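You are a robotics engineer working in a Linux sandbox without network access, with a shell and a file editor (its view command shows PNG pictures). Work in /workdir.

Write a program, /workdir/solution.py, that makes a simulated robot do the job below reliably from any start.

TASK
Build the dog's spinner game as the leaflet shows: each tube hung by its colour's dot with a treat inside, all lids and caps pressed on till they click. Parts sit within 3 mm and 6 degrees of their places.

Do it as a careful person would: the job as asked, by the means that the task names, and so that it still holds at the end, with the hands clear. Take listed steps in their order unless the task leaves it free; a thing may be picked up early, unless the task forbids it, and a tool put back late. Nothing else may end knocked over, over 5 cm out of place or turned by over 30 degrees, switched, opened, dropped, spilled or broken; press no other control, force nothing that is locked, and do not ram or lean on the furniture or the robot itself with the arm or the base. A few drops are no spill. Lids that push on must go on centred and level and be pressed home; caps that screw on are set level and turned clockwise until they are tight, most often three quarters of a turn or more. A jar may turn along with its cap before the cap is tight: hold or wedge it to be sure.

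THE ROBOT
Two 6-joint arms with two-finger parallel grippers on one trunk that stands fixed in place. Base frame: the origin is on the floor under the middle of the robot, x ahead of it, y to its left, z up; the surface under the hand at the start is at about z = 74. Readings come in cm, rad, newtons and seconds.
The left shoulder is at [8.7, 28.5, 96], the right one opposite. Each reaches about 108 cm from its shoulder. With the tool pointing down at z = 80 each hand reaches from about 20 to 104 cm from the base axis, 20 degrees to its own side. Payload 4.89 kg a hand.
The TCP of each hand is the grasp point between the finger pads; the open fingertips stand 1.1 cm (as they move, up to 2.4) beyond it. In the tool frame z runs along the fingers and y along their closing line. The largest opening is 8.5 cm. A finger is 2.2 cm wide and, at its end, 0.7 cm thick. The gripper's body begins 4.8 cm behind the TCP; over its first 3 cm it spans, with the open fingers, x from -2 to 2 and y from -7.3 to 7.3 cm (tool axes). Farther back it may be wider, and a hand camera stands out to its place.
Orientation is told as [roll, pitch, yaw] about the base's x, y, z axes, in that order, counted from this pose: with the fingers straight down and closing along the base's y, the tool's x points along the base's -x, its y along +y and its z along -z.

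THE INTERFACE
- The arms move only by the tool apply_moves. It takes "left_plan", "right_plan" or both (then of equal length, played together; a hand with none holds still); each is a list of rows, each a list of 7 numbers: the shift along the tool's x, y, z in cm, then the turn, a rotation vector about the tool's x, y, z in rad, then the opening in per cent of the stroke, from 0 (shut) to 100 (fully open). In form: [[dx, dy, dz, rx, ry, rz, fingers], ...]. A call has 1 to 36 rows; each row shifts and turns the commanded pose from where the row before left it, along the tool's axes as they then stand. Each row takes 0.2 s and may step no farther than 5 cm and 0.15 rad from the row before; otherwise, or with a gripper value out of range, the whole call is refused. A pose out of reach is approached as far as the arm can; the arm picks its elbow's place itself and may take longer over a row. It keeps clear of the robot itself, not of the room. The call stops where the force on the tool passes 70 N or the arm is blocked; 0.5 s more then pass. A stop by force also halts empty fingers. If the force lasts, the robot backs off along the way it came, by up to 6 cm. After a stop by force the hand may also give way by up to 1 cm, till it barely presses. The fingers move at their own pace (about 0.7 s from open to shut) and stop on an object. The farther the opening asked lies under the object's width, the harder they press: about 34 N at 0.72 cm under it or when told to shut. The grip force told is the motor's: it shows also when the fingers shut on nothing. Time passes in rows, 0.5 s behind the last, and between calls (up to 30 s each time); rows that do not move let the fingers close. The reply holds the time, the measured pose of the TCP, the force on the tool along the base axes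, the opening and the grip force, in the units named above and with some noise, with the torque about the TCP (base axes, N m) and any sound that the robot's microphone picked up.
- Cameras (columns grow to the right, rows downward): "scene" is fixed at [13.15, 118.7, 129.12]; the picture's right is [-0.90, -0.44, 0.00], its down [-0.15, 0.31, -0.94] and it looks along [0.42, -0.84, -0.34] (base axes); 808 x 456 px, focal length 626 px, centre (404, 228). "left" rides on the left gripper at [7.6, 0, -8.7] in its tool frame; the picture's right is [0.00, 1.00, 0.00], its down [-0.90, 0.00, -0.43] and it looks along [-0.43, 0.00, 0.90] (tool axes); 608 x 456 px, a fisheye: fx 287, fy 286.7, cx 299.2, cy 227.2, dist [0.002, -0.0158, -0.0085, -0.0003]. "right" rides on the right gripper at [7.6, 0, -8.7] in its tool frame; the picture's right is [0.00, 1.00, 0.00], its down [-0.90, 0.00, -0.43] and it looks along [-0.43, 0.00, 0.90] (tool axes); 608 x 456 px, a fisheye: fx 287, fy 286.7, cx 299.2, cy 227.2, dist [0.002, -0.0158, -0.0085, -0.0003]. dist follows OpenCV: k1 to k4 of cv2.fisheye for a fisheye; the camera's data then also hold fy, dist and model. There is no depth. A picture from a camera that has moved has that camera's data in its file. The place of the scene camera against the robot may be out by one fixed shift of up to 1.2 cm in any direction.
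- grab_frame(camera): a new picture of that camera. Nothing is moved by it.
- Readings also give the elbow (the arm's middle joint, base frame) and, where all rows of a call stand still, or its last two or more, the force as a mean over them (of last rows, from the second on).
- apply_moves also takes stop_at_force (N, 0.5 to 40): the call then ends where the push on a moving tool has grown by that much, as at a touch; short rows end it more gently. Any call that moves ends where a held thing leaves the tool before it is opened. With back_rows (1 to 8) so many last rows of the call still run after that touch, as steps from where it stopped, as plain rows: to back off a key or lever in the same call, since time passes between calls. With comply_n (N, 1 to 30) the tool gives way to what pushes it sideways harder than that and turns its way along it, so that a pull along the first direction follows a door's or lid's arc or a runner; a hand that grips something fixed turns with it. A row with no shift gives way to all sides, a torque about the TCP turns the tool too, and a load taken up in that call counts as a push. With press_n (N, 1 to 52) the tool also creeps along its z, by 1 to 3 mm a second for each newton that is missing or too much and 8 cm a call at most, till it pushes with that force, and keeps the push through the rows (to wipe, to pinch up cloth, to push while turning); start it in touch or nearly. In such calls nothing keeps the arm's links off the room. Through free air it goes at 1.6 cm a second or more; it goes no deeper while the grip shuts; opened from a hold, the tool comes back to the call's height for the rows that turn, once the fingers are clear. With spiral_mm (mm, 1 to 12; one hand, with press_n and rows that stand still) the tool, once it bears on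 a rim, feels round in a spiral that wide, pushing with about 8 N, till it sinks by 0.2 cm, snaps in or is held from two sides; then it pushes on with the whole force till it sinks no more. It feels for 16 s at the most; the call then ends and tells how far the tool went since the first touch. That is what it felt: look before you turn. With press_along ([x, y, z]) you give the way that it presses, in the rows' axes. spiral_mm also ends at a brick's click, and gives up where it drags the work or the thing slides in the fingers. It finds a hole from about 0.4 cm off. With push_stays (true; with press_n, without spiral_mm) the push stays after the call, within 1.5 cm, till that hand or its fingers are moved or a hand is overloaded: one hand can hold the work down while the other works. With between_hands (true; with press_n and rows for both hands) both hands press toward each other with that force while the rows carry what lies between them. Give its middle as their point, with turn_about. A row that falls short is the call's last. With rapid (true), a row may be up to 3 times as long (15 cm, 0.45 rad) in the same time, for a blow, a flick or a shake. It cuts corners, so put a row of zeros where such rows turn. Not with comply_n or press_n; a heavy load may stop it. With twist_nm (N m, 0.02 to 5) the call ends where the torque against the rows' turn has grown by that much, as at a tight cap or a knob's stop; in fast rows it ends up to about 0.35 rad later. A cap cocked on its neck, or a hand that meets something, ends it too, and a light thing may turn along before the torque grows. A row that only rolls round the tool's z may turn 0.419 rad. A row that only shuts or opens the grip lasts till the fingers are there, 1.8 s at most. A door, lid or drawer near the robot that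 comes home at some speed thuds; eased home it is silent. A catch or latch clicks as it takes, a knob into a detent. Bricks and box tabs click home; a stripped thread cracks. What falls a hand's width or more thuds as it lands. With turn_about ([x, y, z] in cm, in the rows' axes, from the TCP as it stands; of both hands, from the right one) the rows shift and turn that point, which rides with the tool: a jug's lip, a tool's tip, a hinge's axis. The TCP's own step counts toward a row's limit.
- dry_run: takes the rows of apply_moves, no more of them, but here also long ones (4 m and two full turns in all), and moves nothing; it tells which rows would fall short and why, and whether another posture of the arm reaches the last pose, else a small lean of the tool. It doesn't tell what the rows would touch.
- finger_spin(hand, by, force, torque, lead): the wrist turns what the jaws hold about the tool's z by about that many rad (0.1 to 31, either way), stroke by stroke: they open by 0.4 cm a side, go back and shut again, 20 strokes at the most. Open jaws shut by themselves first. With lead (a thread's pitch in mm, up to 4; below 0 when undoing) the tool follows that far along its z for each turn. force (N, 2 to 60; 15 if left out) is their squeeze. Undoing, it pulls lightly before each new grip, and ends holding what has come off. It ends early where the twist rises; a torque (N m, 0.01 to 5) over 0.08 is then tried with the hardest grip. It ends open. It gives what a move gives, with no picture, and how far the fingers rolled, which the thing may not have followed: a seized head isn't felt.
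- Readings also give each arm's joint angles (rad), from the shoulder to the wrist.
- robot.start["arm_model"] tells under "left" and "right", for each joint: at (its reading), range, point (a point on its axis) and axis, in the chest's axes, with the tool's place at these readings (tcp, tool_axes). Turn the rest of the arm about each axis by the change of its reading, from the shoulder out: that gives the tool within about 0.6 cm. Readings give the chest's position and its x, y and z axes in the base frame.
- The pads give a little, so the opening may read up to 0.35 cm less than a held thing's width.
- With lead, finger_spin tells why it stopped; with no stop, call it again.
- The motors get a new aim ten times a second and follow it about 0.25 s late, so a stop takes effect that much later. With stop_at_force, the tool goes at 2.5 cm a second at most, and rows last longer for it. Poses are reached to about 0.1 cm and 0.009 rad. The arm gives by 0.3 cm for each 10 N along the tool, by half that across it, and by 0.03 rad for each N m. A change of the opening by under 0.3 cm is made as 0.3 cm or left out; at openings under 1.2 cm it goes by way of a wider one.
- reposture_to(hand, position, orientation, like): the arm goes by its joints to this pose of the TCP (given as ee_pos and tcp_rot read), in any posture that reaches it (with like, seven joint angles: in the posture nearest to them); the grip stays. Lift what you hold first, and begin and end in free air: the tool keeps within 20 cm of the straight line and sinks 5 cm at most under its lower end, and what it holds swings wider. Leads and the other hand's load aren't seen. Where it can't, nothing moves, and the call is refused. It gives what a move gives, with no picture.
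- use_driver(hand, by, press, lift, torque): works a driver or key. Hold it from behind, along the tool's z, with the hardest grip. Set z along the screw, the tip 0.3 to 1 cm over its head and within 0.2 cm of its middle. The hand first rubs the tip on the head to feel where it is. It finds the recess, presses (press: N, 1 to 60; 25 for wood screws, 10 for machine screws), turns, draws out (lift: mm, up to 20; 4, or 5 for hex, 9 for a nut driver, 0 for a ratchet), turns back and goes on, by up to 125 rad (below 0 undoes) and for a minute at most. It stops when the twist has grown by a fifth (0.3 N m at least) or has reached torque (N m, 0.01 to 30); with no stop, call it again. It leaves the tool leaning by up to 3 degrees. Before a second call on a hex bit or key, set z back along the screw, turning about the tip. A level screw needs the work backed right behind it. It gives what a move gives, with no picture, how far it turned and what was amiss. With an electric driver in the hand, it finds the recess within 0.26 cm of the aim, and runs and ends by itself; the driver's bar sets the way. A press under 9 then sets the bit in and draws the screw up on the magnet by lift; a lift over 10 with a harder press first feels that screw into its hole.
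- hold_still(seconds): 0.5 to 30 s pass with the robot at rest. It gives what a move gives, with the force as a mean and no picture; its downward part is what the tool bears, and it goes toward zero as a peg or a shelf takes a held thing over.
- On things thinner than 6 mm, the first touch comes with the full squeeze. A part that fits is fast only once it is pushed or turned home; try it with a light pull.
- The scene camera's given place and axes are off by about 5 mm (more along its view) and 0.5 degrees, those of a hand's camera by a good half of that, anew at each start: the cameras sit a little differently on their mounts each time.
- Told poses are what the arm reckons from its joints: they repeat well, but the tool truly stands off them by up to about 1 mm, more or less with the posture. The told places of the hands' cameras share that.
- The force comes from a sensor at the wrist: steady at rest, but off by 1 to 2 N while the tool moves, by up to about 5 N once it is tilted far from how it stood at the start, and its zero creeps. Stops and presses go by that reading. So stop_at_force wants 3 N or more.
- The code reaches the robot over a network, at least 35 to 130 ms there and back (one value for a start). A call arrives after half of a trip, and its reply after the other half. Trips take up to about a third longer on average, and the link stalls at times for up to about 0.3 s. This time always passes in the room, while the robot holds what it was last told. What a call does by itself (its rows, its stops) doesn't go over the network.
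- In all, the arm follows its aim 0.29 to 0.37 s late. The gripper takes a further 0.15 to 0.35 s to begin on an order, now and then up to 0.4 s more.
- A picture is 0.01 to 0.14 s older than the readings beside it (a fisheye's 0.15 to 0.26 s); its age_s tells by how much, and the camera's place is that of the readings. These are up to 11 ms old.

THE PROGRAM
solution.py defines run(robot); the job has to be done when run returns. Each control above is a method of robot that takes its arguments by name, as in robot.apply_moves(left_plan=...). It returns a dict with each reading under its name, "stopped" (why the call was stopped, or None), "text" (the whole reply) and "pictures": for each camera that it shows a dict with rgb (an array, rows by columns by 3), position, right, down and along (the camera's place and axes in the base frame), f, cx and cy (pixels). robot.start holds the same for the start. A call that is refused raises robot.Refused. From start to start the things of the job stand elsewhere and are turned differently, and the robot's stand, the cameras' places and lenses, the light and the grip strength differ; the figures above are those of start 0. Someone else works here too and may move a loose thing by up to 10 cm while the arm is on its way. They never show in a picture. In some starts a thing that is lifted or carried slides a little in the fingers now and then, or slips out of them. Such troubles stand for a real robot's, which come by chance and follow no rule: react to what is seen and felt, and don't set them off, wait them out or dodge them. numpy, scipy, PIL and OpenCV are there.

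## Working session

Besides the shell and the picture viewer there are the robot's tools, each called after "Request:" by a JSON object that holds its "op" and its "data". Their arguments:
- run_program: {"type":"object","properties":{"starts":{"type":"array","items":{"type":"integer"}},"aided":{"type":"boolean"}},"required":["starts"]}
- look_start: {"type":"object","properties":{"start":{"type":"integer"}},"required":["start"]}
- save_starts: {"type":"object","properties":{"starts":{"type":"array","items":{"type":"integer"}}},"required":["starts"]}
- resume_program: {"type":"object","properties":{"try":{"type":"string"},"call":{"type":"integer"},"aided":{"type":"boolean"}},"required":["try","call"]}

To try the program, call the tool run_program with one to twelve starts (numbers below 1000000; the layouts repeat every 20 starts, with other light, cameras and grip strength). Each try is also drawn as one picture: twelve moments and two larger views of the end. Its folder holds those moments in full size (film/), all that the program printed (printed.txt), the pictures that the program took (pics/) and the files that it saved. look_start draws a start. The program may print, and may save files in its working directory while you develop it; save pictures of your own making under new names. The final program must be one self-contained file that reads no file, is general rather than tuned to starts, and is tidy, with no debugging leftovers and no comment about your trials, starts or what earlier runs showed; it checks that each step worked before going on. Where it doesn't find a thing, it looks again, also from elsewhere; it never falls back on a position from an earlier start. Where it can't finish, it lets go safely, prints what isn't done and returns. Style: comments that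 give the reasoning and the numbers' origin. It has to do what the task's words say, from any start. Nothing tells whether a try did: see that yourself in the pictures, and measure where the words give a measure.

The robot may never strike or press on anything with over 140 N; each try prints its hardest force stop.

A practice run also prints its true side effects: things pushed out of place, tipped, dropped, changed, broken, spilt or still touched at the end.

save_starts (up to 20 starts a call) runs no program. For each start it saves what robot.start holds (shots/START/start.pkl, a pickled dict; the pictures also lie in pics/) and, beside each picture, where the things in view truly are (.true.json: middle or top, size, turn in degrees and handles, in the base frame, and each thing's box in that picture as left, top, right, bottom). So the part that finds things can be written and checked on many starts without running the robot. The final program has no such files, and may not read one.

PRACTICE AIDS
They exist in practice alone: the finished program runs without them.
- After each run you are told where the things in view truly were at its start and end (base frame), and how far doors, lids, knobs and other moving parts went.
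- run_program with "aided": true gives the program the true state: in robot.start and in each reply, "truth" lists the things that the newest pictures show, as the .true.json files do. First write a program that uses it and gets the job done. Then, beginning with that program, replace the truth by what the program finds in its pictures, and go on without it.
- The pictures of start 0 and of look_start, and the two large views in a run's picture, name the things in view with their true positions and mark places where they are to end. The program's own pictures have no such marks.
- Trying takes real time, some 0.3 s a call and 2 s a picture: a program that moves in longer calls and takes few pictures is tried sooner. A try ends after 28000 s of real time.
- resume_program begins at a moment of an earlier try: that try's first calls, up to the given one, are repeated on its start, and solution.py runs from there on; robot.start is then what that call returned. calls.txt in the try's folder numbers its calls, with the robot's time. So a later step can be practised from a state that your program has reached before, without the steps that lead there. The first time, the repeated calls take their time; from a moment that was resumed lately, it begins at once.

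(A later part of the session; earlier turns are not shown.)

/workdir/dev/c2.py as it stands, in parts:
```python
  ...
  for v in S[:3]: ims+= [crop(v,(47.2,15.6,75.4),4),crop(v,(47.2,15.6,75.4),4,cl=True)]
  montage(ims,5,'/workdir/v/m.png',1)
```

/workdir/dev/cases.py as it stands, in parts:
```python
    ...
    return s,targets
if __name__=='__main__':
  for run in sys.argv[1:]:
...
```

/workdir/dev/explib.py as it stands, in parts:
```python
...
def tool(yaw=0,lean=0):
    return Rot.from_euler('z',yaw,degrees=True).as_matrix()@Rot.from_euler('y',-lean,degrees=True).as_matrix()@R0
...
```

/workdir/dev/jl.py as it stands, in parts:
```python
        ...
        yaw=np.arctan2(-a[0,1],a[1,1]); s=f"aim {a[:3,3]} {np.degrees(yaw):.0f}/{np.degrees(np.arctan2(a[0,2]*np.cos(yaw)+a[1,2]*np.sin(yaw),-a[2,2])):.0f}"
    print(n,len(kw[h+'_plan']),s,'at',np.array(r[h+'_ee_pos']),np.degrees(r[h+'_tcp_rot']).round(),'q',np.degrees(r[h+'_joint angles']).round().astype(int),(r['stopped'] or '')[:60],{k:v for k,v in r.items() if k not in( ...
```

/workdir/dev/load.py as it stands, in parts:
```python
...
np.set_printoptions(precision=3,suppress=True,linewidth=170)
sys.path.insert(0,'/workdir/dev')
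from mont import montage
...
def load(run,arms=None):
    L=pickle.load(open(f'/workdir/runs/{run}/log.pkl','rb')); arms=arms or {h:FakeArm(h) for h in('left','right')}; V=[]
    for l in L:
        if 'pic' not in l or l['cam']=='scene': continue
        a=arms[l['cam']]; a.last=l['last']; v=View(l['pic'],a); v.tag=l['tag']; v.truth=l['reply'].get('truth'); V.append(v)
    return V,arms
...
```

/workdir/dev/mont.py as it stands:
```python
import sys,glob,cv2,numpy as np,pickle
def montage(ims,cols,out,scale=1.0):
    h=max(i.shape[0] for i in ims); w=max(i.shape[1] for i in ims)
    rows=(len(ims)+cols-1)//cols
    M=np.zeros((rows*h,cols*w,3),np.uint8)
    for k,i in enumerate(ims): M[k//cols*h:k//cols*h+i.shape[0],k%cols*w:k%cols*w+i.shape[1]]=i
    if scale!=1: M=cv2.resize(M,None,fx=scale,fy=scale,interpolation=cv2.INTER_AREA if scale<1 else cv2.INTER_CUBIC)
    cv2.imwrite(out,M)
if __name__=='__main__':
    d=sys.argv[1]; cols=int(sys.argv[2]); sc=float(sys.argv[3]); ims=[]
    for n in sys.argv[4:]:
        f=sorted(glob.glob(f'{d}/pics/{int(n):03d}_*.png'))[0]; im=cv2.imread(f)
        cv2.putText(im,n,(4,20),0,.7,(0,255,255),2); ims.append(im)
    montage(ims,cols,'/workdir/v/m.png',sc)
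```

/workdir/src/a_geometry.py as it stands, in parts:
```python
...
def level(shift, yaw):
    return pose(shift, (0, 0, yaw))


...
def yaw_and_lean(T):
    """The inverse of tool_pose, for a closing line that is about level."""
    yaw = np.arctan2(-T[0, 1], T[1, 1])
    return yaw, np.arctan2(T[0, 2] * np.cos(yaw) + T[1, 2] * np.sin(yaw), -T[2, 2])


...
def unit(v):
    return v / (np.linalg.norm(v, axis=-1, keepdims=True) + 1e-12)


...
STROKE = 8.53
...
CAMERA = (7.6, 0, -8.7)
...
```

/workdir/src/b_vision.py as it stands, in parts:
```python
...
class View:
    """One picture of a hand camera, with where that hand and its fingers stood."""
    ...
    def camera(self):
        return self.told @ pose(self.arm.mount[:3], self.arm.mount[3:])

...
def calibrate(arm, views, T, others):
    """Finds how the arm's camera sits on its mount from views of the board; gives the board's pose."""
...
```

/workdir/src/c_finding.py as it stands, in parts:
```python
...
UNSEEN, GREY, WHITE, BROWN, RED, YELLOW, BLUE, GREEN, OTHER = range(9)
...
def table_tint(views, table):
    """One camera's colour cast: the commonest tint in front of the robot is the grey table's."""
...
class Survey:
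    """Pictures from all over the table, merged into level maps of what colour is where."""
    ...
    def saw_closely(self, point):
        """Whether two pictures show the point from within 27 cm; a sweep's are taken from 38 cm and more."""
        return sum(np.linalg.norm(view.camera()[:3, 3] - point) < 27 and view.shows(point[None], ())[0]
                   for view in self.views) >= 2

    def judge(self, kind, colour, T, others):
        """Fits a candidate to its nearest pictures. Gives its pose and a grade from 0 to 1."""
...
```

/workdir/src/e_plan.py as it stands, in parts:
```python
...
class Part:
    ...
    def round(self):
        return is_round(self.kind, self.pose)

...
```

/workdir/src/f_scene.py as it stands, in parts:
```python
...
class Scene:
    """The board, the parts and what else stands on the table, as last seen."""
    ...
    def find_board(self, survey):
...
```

```bash
cd /workdir && ls runs/034_start54/pics | grep png | sed -n '150,260p' | tr '\n' ' '; ls shots | tr '\n' ' '
```

```text
449_right.png 452_left.png 455_left.png 457_left.png 459_left.png 461_left.png 463_left.png 465_left.png 467_left.png 469_left.png 471_left.png 473_left.png 476_left.png 478_left.png 480_left.png 482_left.png 484_left.png 486_left.png 488_left.png 490_left.png 493_left.png 495_left.png 498_right.png 500_right.png 502_right.png 504_right.png 506_right.png 508_right.png 511_left.png 513_left.png 515_left.png 517_left.png 519_left.png 521_left.png 524_left.png 526_left.png 528_left.png 530_left.png 532_left.png 534_left.png 536_left.png 538_left.png 540_left.png 542_left.png 545_left.png 547_left.png 549_left.png 551_left.png 553_left.png 556_right.png 558_right.png 560_right.png 562_right.png 564_right.png 566_right.png 569_left.png 571_left.png 573_left.png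 575_left.png 577_left.png 580_left.png 582_left.png 584_left.png 586_left.png 588_left.png 590_left.png 592_left.png 594_left.png 596_left.png 598_left.png 601_left.png 603_left.png 605_left.png 607_left.png 609_left.png 611_left.png 614_right.png 616_right.png 618_right.png 620_right.png 622_right.png 624_right.png 627_left.png 629_left.png 631_left.png 633_left.png 635_left.png 637_left.png 640_left.png 642_left.png 644_left.png 646_left.png 648_left.png 650_left.png 652_left.png 654_left.png 656_left.png 658_left.png 660_left.png 662_left.png 665_left.png 667_left.png 669_left.png 0 1 10 11 12 13 14 15 16 17 18 19 2 3 4 5 6 7 8 9 
```

```bash
cd /workdir && cat > dev/pics.py <<'E'
"""Views of a clean (unlogged) run, from its pictures' json alone. python3 dev/pics.py RUN cols scale picnos"""
import sys,json,os
sys.path.insert(0,'/workdir/dev')
from load import *
class PicArm:
    def __init__(s,name): s.name=name; s.mount=np.zeros(6); s.cast=None; s.offsets=[]; s.T=None; s.op=STROKE
    def measured(s): return s.T.copy()
    def opening(s): return s.op
_C=np.column_stack([[0,1,0],unit(np.array([-.9027,0,-.4304])),unit(np.array([-.4304,0,.9027]))])
def picviews(run,calib=True):
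    d=f'/workdir/runs/{run}/pics/'; arms={h:PicArm(h) for h in('left','right')}; V={}
    for f in sorted(glob.glob(d+'*.png'),key=lambda f:int(os.path.basename(f).split('_')[0])):
        n,c=os.path.basename(f)[:-4].split('_'); n=int(n)
        if n==0 or c=='scene': continue
        p=json.load(open(f[:-4]+'.json')); p={k:np.array(v) if isinstance(v,list) else v for k,v in p.items()}; p['rgb']=cv2.imread(f)[:,:,::-1].copy()
        R=Rotation.from_matrix(np.column_stack([p['right'],p['down'],p['along']])@_C.T).as_matrix()
        T=np.eye(4); T[:3,:3]=R; T[:3,3]=p['position']-R@CAMERA; arms[c].T=T
        V[n]=View(p,arms[c]); V[n].n=n
    vs=list(V.values())
    arms['right'].cast=table_tint(vs[:6],74); arms['left'].cast=table_tint(vs[6:12],74)
    s=Scene()
    if calib:
        s.find_board(Survey(vs[:12],74)); hs=[]
        for a,w in((arms['left'],vs[12:16]),(arms['right'],vs[16:20])):
            s.board[2,3]=74
            for _ in range(3): s.board,sup=calibrate(a,w,s.board,())
            hs.append(s.board[2,3])
        s.table=np.mean(hs)
    return V,s
if __name__=='__main__':
    d=f'/workdir/runs/{sys.argv[1]}/pics/'; F={int(os.path.basename(f).split('_')[0]):f for f in glob.glob(d+'*.png')}; ims=[]
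    for n in map(int,sys.argv[4:]):
        n=min(F,key=lambda k:abs(k-n)); im=cv2.imread(F[n]); cv2.putText(im,str(n),(4,20),0,.7,(0,255,255),2); ims.append(im)
    montage(ims,int(sys.argv[2]),'/workdir/v/m.png',float(sys.argv[3]))
E
python3 - <<'E'
import sys; sys.path.insert(0,'/workdir/dev')
from pics import *
V,s=picviews('034_start54')
print(s.board[:3,3],s.wall,s.table)
for n,v in V.items():
    if 235<n<500: print(n,v.arm.name[0],v.tool[:3,3].round(0),np.degrees(yaw_and_lean(v.tool)).round(),end=' | ')
E
```

```text
[85.101 -0.091 74.007] 99.59999999999974 74.09085243980748
242 l [78. 35. 92.] [ 0. 26.] | 244 l [78. 35. 77.] [ 0. 26.] | 256 l [78. 35. 77.] [-5. 26.] | 259 l [86. -7. 95.] [-82.  26.] | 261 l [86. -7. 91.] [-83.  26.] | 276 l [87. -8. 92.] [-83.  26.] | 278 l [93. 27. 92.] [ 0. 10.] | 281 l [93. 27. 77.] [ 0. 10.] | 285 r [ 48. -42. 105.] [0. 0.] | 287 r [ 64. -42. 105.] [0. 0.] | 289 r [ 78. -42. 105.] [-0. 12.] | 291 r [ 78. -13. 105.] [-0. 12.] | 293 r [ 64. -13. 105.] [-0.  0.] | 295 r [ 48. -13. 105.] [-0.  0.] | 298 l [ 48.  42. 105.] [0. 0.] | 301 l [ 64.  42. 105.] [ 0. -0.] | 303 l [ 78.  42. 105.] [-0. 12.] | 305 l [ 78.  13. 105.] [-0. 12.] | 307 l [ 64.  13. 105.] [-0.  0.] | 309 l [ 48.  13. 105.] [-0.  0.] | 311 l [92. 44. 92.] [-70.  20.] | 313 l [87. 36. 92.] [-0. 20.] | 315 l [92. 29. 92.] [70. 20.] | 318 l [92. 44. 92.] [-70.  20.] | 320 l [87. 36. 92.] [-0. 20.] | 322 l [92. 29. 92.] [70. 20.] | 324 l [92. 44. 92.] [-70.  20.] | 326 l [87. 36. 92.] [ 0. 20.] | 328 l [92. 29. 92.] [70. 20.] | 331 l [92. 44. 92.] [-70.  20.] | 333 l [87. 36. 92.] [-0. 20.] | 335 l [92. 29. 92.] [70. 20.] | 337 l [92. 44. 92.] [-70.  20.] | 339 l [87. 36. 92.] [ 0. 20.] | 341 l [92. 29. 92.] [70. 20.] | 343 l [70. 36. 92.] [ 0. 10.] | 346 l [69. 36.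 77.] [ 0. 10.] | 357 l [69. 36. 77.] [11. 10.] | 360 l [85. -2. 95.] [-82.  10.] | 362 l [85.  0. 91.] [-82.  10.] | 377 l [85. -0. 92.] [-82.  10.] | 380 r [ 48. -42. 105.] [-0. -0.] | 382 r [ 64. -42. 105.] [-0. -0.] | 384 r [ 78. -42. 105.] [-0. 12.] | 386 r [ 78. -13. 105.] [-0. 12.] | 388 r [ 64. -13. 105.] [0. 0.] | 391 r [ 48. -13. 105.] [0. 0.] | 394 l [ 48.  42. 105.] [0. 0.] | 396 l [ 64.  42. 105.] [0. 0.] | 398 l [ 78.  42. 105.] [ 1. 12.] | 400 l [ 78.  13. 105.] [-0. 12.] | 402 l [ 64.  13. 105.] [ 0. -0.] | 404 l [ 48.  13. 105.] [0. 0.] | 406 l [92. 44. 92.] [-70.  20.] | 408 l [87. 36. 92.] [-0. 20.] | 410 l [92. 29. 92.] [70. 20.] | 413 l [92. 44. 92.] [-70.  20.] | 415 l [87. 36. 92.] [ 0. 20.] | 417 l [92. 29. 92.] [70. 20.] | 419 l [92. 44. 92.] [-70.  20.] | 421 l [87. 36. 92.] [-0. 20.] | 423 l [92. 29. 92.] [70. 20.] | 425 l [92. 44. 92.] [-70.  20.] | 427 l [87. 36. 92.] [ 0. 20.] | 430 l [92. 29. 92.] [70. 20.] | 432 l [92. 44. 92.] [-70.  20.] | 434 l [87. 36. 92.] [-0. 20.] | 436 l [92. 29. 92.] [70. 20.] | 439 r [ 48. -42. 105.] [ 0. -0.] | 441 r [ 64. -42. 105.] [ 0. -0.] | 443 r [ 78. -42. 105.] [ 0. 12.] | 445 r [ 78. -13. 105.] [ 0. 12.] | 447 r [ 64. -13. 105.] [0. 0.] | 449 r [ 48. -13. 105.] [0. 0.] | 452 l [ 48.  42. 105.] [0. 0.] | 455 l [ 64.  42. 105.] [0. 0.] | 457 l [ 78.  42. 105.] [ 0. 12.] | 459 l [ 78.  13. 105.] [ 0. 12.] | 461 l [ 64.  13. 105.] [0. 0.] | 463 l [ 48.  13. 105.] [0. 0.] | 465 l [92. 44. 92.] [-70.  20.] | 467 l [87. 36. 92.] [-0. 20.] | 469 l [92. 29. 92.] [70. 20.] | 471 l [92. 44. 92.] [-70.  20.] | 473 l [87. 36. 92.] [ 0. 20.] | 476 l [92. 29. 92.] [70. 20.] | 478 l [92. 44. 92.] [-70.  20.] | 480 l [87. 36. 92.] [ 0. 20.] | 482 l [92. 29. 92.] [70. 20.] | 484 l [92. 44. 92.] [-70.  20.] | 486 l [87. 36.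 92.] [ 0. 20.] | 488 l [92. 29. 92.] [70. 20.] | 490 l [92. 44. 92.] [-70.  20.] | 493 l [87. 36. 92.] [ 0. 20.] | 495 l [92. 29. 92.] [70. 20.] | 498 r [ 48. -42. 105.] [ 0. -0.] | 
```

```bash
cd /workdir && python3 dev/pics.py 034_start54 3 0.7 278 281 303 311 313 315
```

```text
(no output)
```

View /workdir/v/m.png

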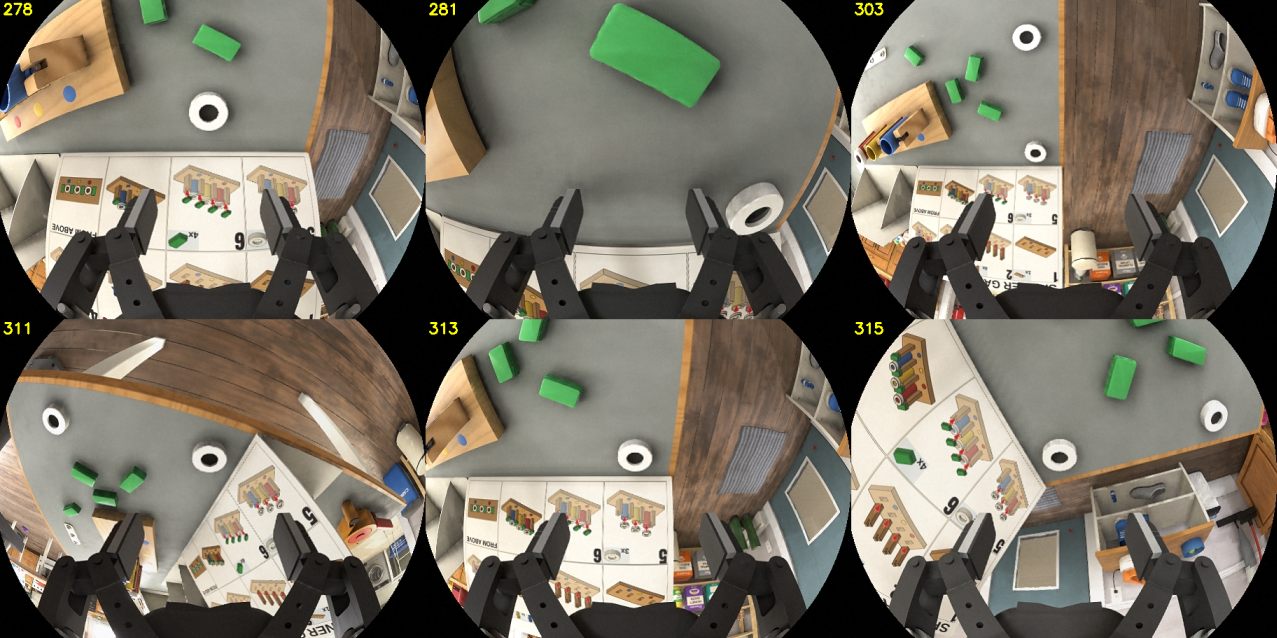

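```bash
cd /workdir && python3 - <<'E'
import sys; sys.path.insert(0,'/workdir/dev')
from pics import *
V,s=picviews('034_start54')
P=np.array([94.7,36.5,74.7])
print([round(np.linalg.norm(V[n].camera()[:3,3]-P),1) for n in (311,313,315)])
sv=Survey([v for n,v in V.items() if 284<n<316],s.table)
print(sv.judge('lid',WHITE,level((94.7,36.5,74.05),0),[])[1], sv.saw_closely(P))
E
cat dev/jl.py; python3 dev/jl.py 033_start53 right 508 526 | cut -c1-220; sed -n '/^\[50[0-9]\]/,$p' runs/033_start53/trace.txt | cut -c1-200 | head -20; cat dev/ed.py
```

```text
[np.float64(29.0), np.float64(29.2), np.float64(29.3)]
0.85218850698174 False
import sys,pickle,numpy as np
from scipy.spatial.transform import Rotation
np.set_printoptions(precision=2,suppress=True,linewidth=220)
L=pickle.load(open(f'/workdir/runs/{sys.argv[1]}/calls.pkl','rb')); h=sys.argv[2]
for n in range(int(sys.argv[3]),int(sys.argv[4])+1):
    name,kw,r=L[n-1]
    if h+'_plan' not in kw: continue
    a=r.get('aim'); s=''
    if a is not None:
        yaw=np.arctan2(-a[0,1],a[1,1]); s=f"aim {a[:3,3]} {np.degrees(yaw):.0f}/{np.degrees(np.arctan2(a[0,2]*np.cos(yaw)+a[1,2]*np.sin(yaw),-a[2,2])):.0f}"
    print(n,len(kw[h+'_plan']),s,'at',np.array(r[h+'_ee_pos']),np.degrees(r[h+'_tcp_rot']).round(),'q',np.degrees(r[h+'_joint angles']).round().astype(int),(r['stopped'] or '')[:60],{k:v for k,v in r.items() if k not in('t','aim','stopped','truth','chest position','chest axes') and not k.startswith(('left_','right_'))})
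508 2 aim [62.43 -9.13 84.63] -3/-0 at [62.45 -9.14 84.64] [-2.  0. -3.] q [ 19  32   0  94 125  92  22]  {"right joints allow a turn about the tool's z of": [2.618, -3.316]}
509 4 aim [62.43 -9.13 89.89] -3/-0 at [62.51 -8.93 89.57] [ 0. -0. -3.] q [ 19  28   0  92 121  90  21]  {"right joints allow a turn about the tool's z of": [2.618, -3.316]}
510 13 aim [ 47.32 -49.96  89.8 ] 72/0 at [ 47.18 -49.92  89.81] [-0. -0. 72.] q [ -30   -1    0  130  129   90 -102]  {"right joints allow a turn about the tool's z of": [4.712, -1.222]}
512 5 aim [ 47.34 -49.87  83.45] 72/-0 at [ 47.22 -49.8   83.48] [-0. -0. 72.] q [ -30    7    0  134  141   90 -102]  {"right joints allow a turn about the tool's z of": [4.712, -1.222]}
514 2 aim [ 47.34 -49.87  83.45] 72/-0 at [ 47.22 -49.8   83.51] [-0. -0. 72.] q [ -30    7    0  134  141   90 -102]  {"right joints allow a turn about the tool's z of": [4.712, -1.222]}
516 6 aim [ 47.34 -49.87  97.06] 72/-0 at [ 47.16 -49.78  97.08] [ 0. -0. 72.] q [ -29   -8    0  123  115   90 -102]  {"right joints allow a turn about the tool's z of": [4.712, -1.222]}
517 3 aim [ 47.75 -48.96  97.06] 73/0 at [ 47.77 -48.99  97.  ] [ 0.  0. 73.] q [ -28   -7    0  122  116   90 -100]  {"right joints allow a turn about the tool's z of": [4.712, -1.222]}
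518 3 aim [ 47.42 -49.86  97.05] 72/0 at [ 47.49 -49.86  97.01] [ 0.  0. 72.] q [ -29   -7    0  123  116   90 -101]  {"right joints allow a turn about the tool's z of": [4.712, -1.222]}
519 6 aim [ 47.42 -49.86  82.91] 72/0 at [ 47.5  -49.92  83.53] [ 0.  0. 72.] q [ -29    7    0  134  141   90 -101] stopped in row 5 (right hand): the force on the tool changed {"right joints allow a turn about the tool
520 2 aim [ 47.5  -49.92  83.53] 72/0 at [ 47.49 -49.92  83.52] [ 0.  0. 72.] q [ -29    7    0  134  141   90 -101]  {"right joints allow a turn about the tool's z of": [4.712, -1.222]}
521 4 aim [ 47.5  -49.92  89.8 ] 72/0 at [ 47.49 -49.93  89.82] [ 0.  0. 72.] q [ -29   -1    0  129  129   90 -101]  {"right joints allow a turn about the tool's z of": [4.712, -1.222]}
522 13 aim [ 48.   -42.   105.01] -0/0 at [ 47.99 -42.   105.01] [ 0.  0. -0.] q [-19 -11   0 114 102  90 -19]  {"right joints allow a turn about the tool's z of": [3.316, -2.618]}
524 6 aim [ 64.   -42.   105.01] -0/0 at [ 64.02 -41.94 104.93] [0. 0. 0.] q [-13  11   0  91 102  90 -13]  {"right joints allow a turn about the tool's z of": [3.142, -2.793]}
526 6 aim [ 78.   -42.   105.01] -0/12 at [ 78.02 -42.02 104.94] [ -0. -12.  -0.] q [-11  24   0  77 113  88 -11]  {"right joints allow a turn about the tool's z of": [3.142, -2.793]}
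[500]    load [-0.08 -0.01  4.06] [-0.29  0.11] sup [0.81 0.8 ] at [ 51.67 -40.7   79.58] tilt 0.0 | err [ 0.07  0.   -0.02] tt 0 yaw 0.1
[500] INSTALL post 2
[503]    load [-0.08  0.01  4.06] [-0.29  0.11] sup [0.86 0.87] at [62.38 -9.45 93.15] tilt 0.3 | err [ 0.08  0.05 -0.05] tt 0 yaw -0.3
[503]    board 0.97 at [62.59 -5.66 75.32] tilt 0.0 | err [-0.01 -0.06  0.02] tt 0 yaw -0.2
[504]    move r z 87.33 miss [ 0.01  0.02 -0.06] F [-0.64 -0.25 -0.19] op 1.8 41.8  
[505]    load [-0.08  0.01  4.06] [-0.29  0.11] sup [0.75 0.82] at [62.43 -9.52 83.29] tilt 0.3 | err [ 0.03 -0.02 -0.01] tt 0 yaw -0.3
[505]    board 0.8 at [62.62 -5.63 75.33] tilt 0.0 | err [ 0.02 -0.03  0.03] tt 0 yaw -0.2
[506]    move r z 86.11 miss [-0.    0.02 -1.93] F [-0.9  0.1 -1.2] op 1.8 41.6  TOUCH
[507]    SPIRAL [62.43 -9.13 84.63]  ['[0.03, 0.38, -0.01]'] 
[508]    move r z 84.64 miss [-0.02 -0.01 -0.01] F [-0.91 -0.82  0.03] op 2.92 0.0  
[508] PICK post right [ 47.32 -49.96  74.01] up 1.0 yaw/lean [72.  0.] w 4.2 6.2 cost 1.6
[511]    measure post 0.78 at [ 47.34 -49.87  79.61] tilt 0.0 | err [0.04 0.13 0.01] tt 0 yaw 0.1
[512]    move r z 83.48 miss [-0.03  0.14 -0.03] F [-0.59 -0.39  0.34] op 6.2 0.1  
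[513]    measure post 0.8 at [ 47.34 -49.84  79.6 ] tilt 0.0 | err [ 0.04  0.16 -0.  ] tt 0 yaw -0.1
[514]    move r z 83.51 miss [-0.03  0.14 -0.06] F [-1.02 -0.2   1.97] op 4.2 41.6  
[515]    load [0.02 0.06 3.91] [-0.23 -0.23] sup [0.74 0.74] at [ 47.17 -49.82  79.63] tilt 0.0 | err [-0.03  0.08  0.03] tt 0 yaw -0.1
[519]    move r z 83.53 miss [ 0.03 -0.1  -0.62] F [-0.9  0.   0.8] op 4.2 41.0  TOUCH
[520]    move r z 83.52 miss [0.   0.01 0.01] F [-0.93  0.    0.12] op 5.28 0.0  
[546]    search treat [([76.0, -70.8, 75.1], np.float64(1.0), 0.47), ([67.7, -20.5, 77.7], np.float64(1.0), 0.36), ([68.7, 8.2, 77.7], np.float64(1.0), 0.3), ([55.4, -20.0, 77.7], np.float64(1.0), 0.2
[546] CLOSE VIEWS [ 75.96 -70.76  75.11]
def sub(f,a,b,c=1):
    f='/workdir/'+f; s=open(f).read(); assert a in s,(f,a); open(f,'w').write(s.replace(a,b,c))
def cut(f,a,b,new):
    """replace from a up to (not including) b"""
    f='/workdir/'+f; s=open(f).read(); i=s.index(a); j=s.index(b,i); open(f,'w').write(s[:i]+new+s[j:])
```

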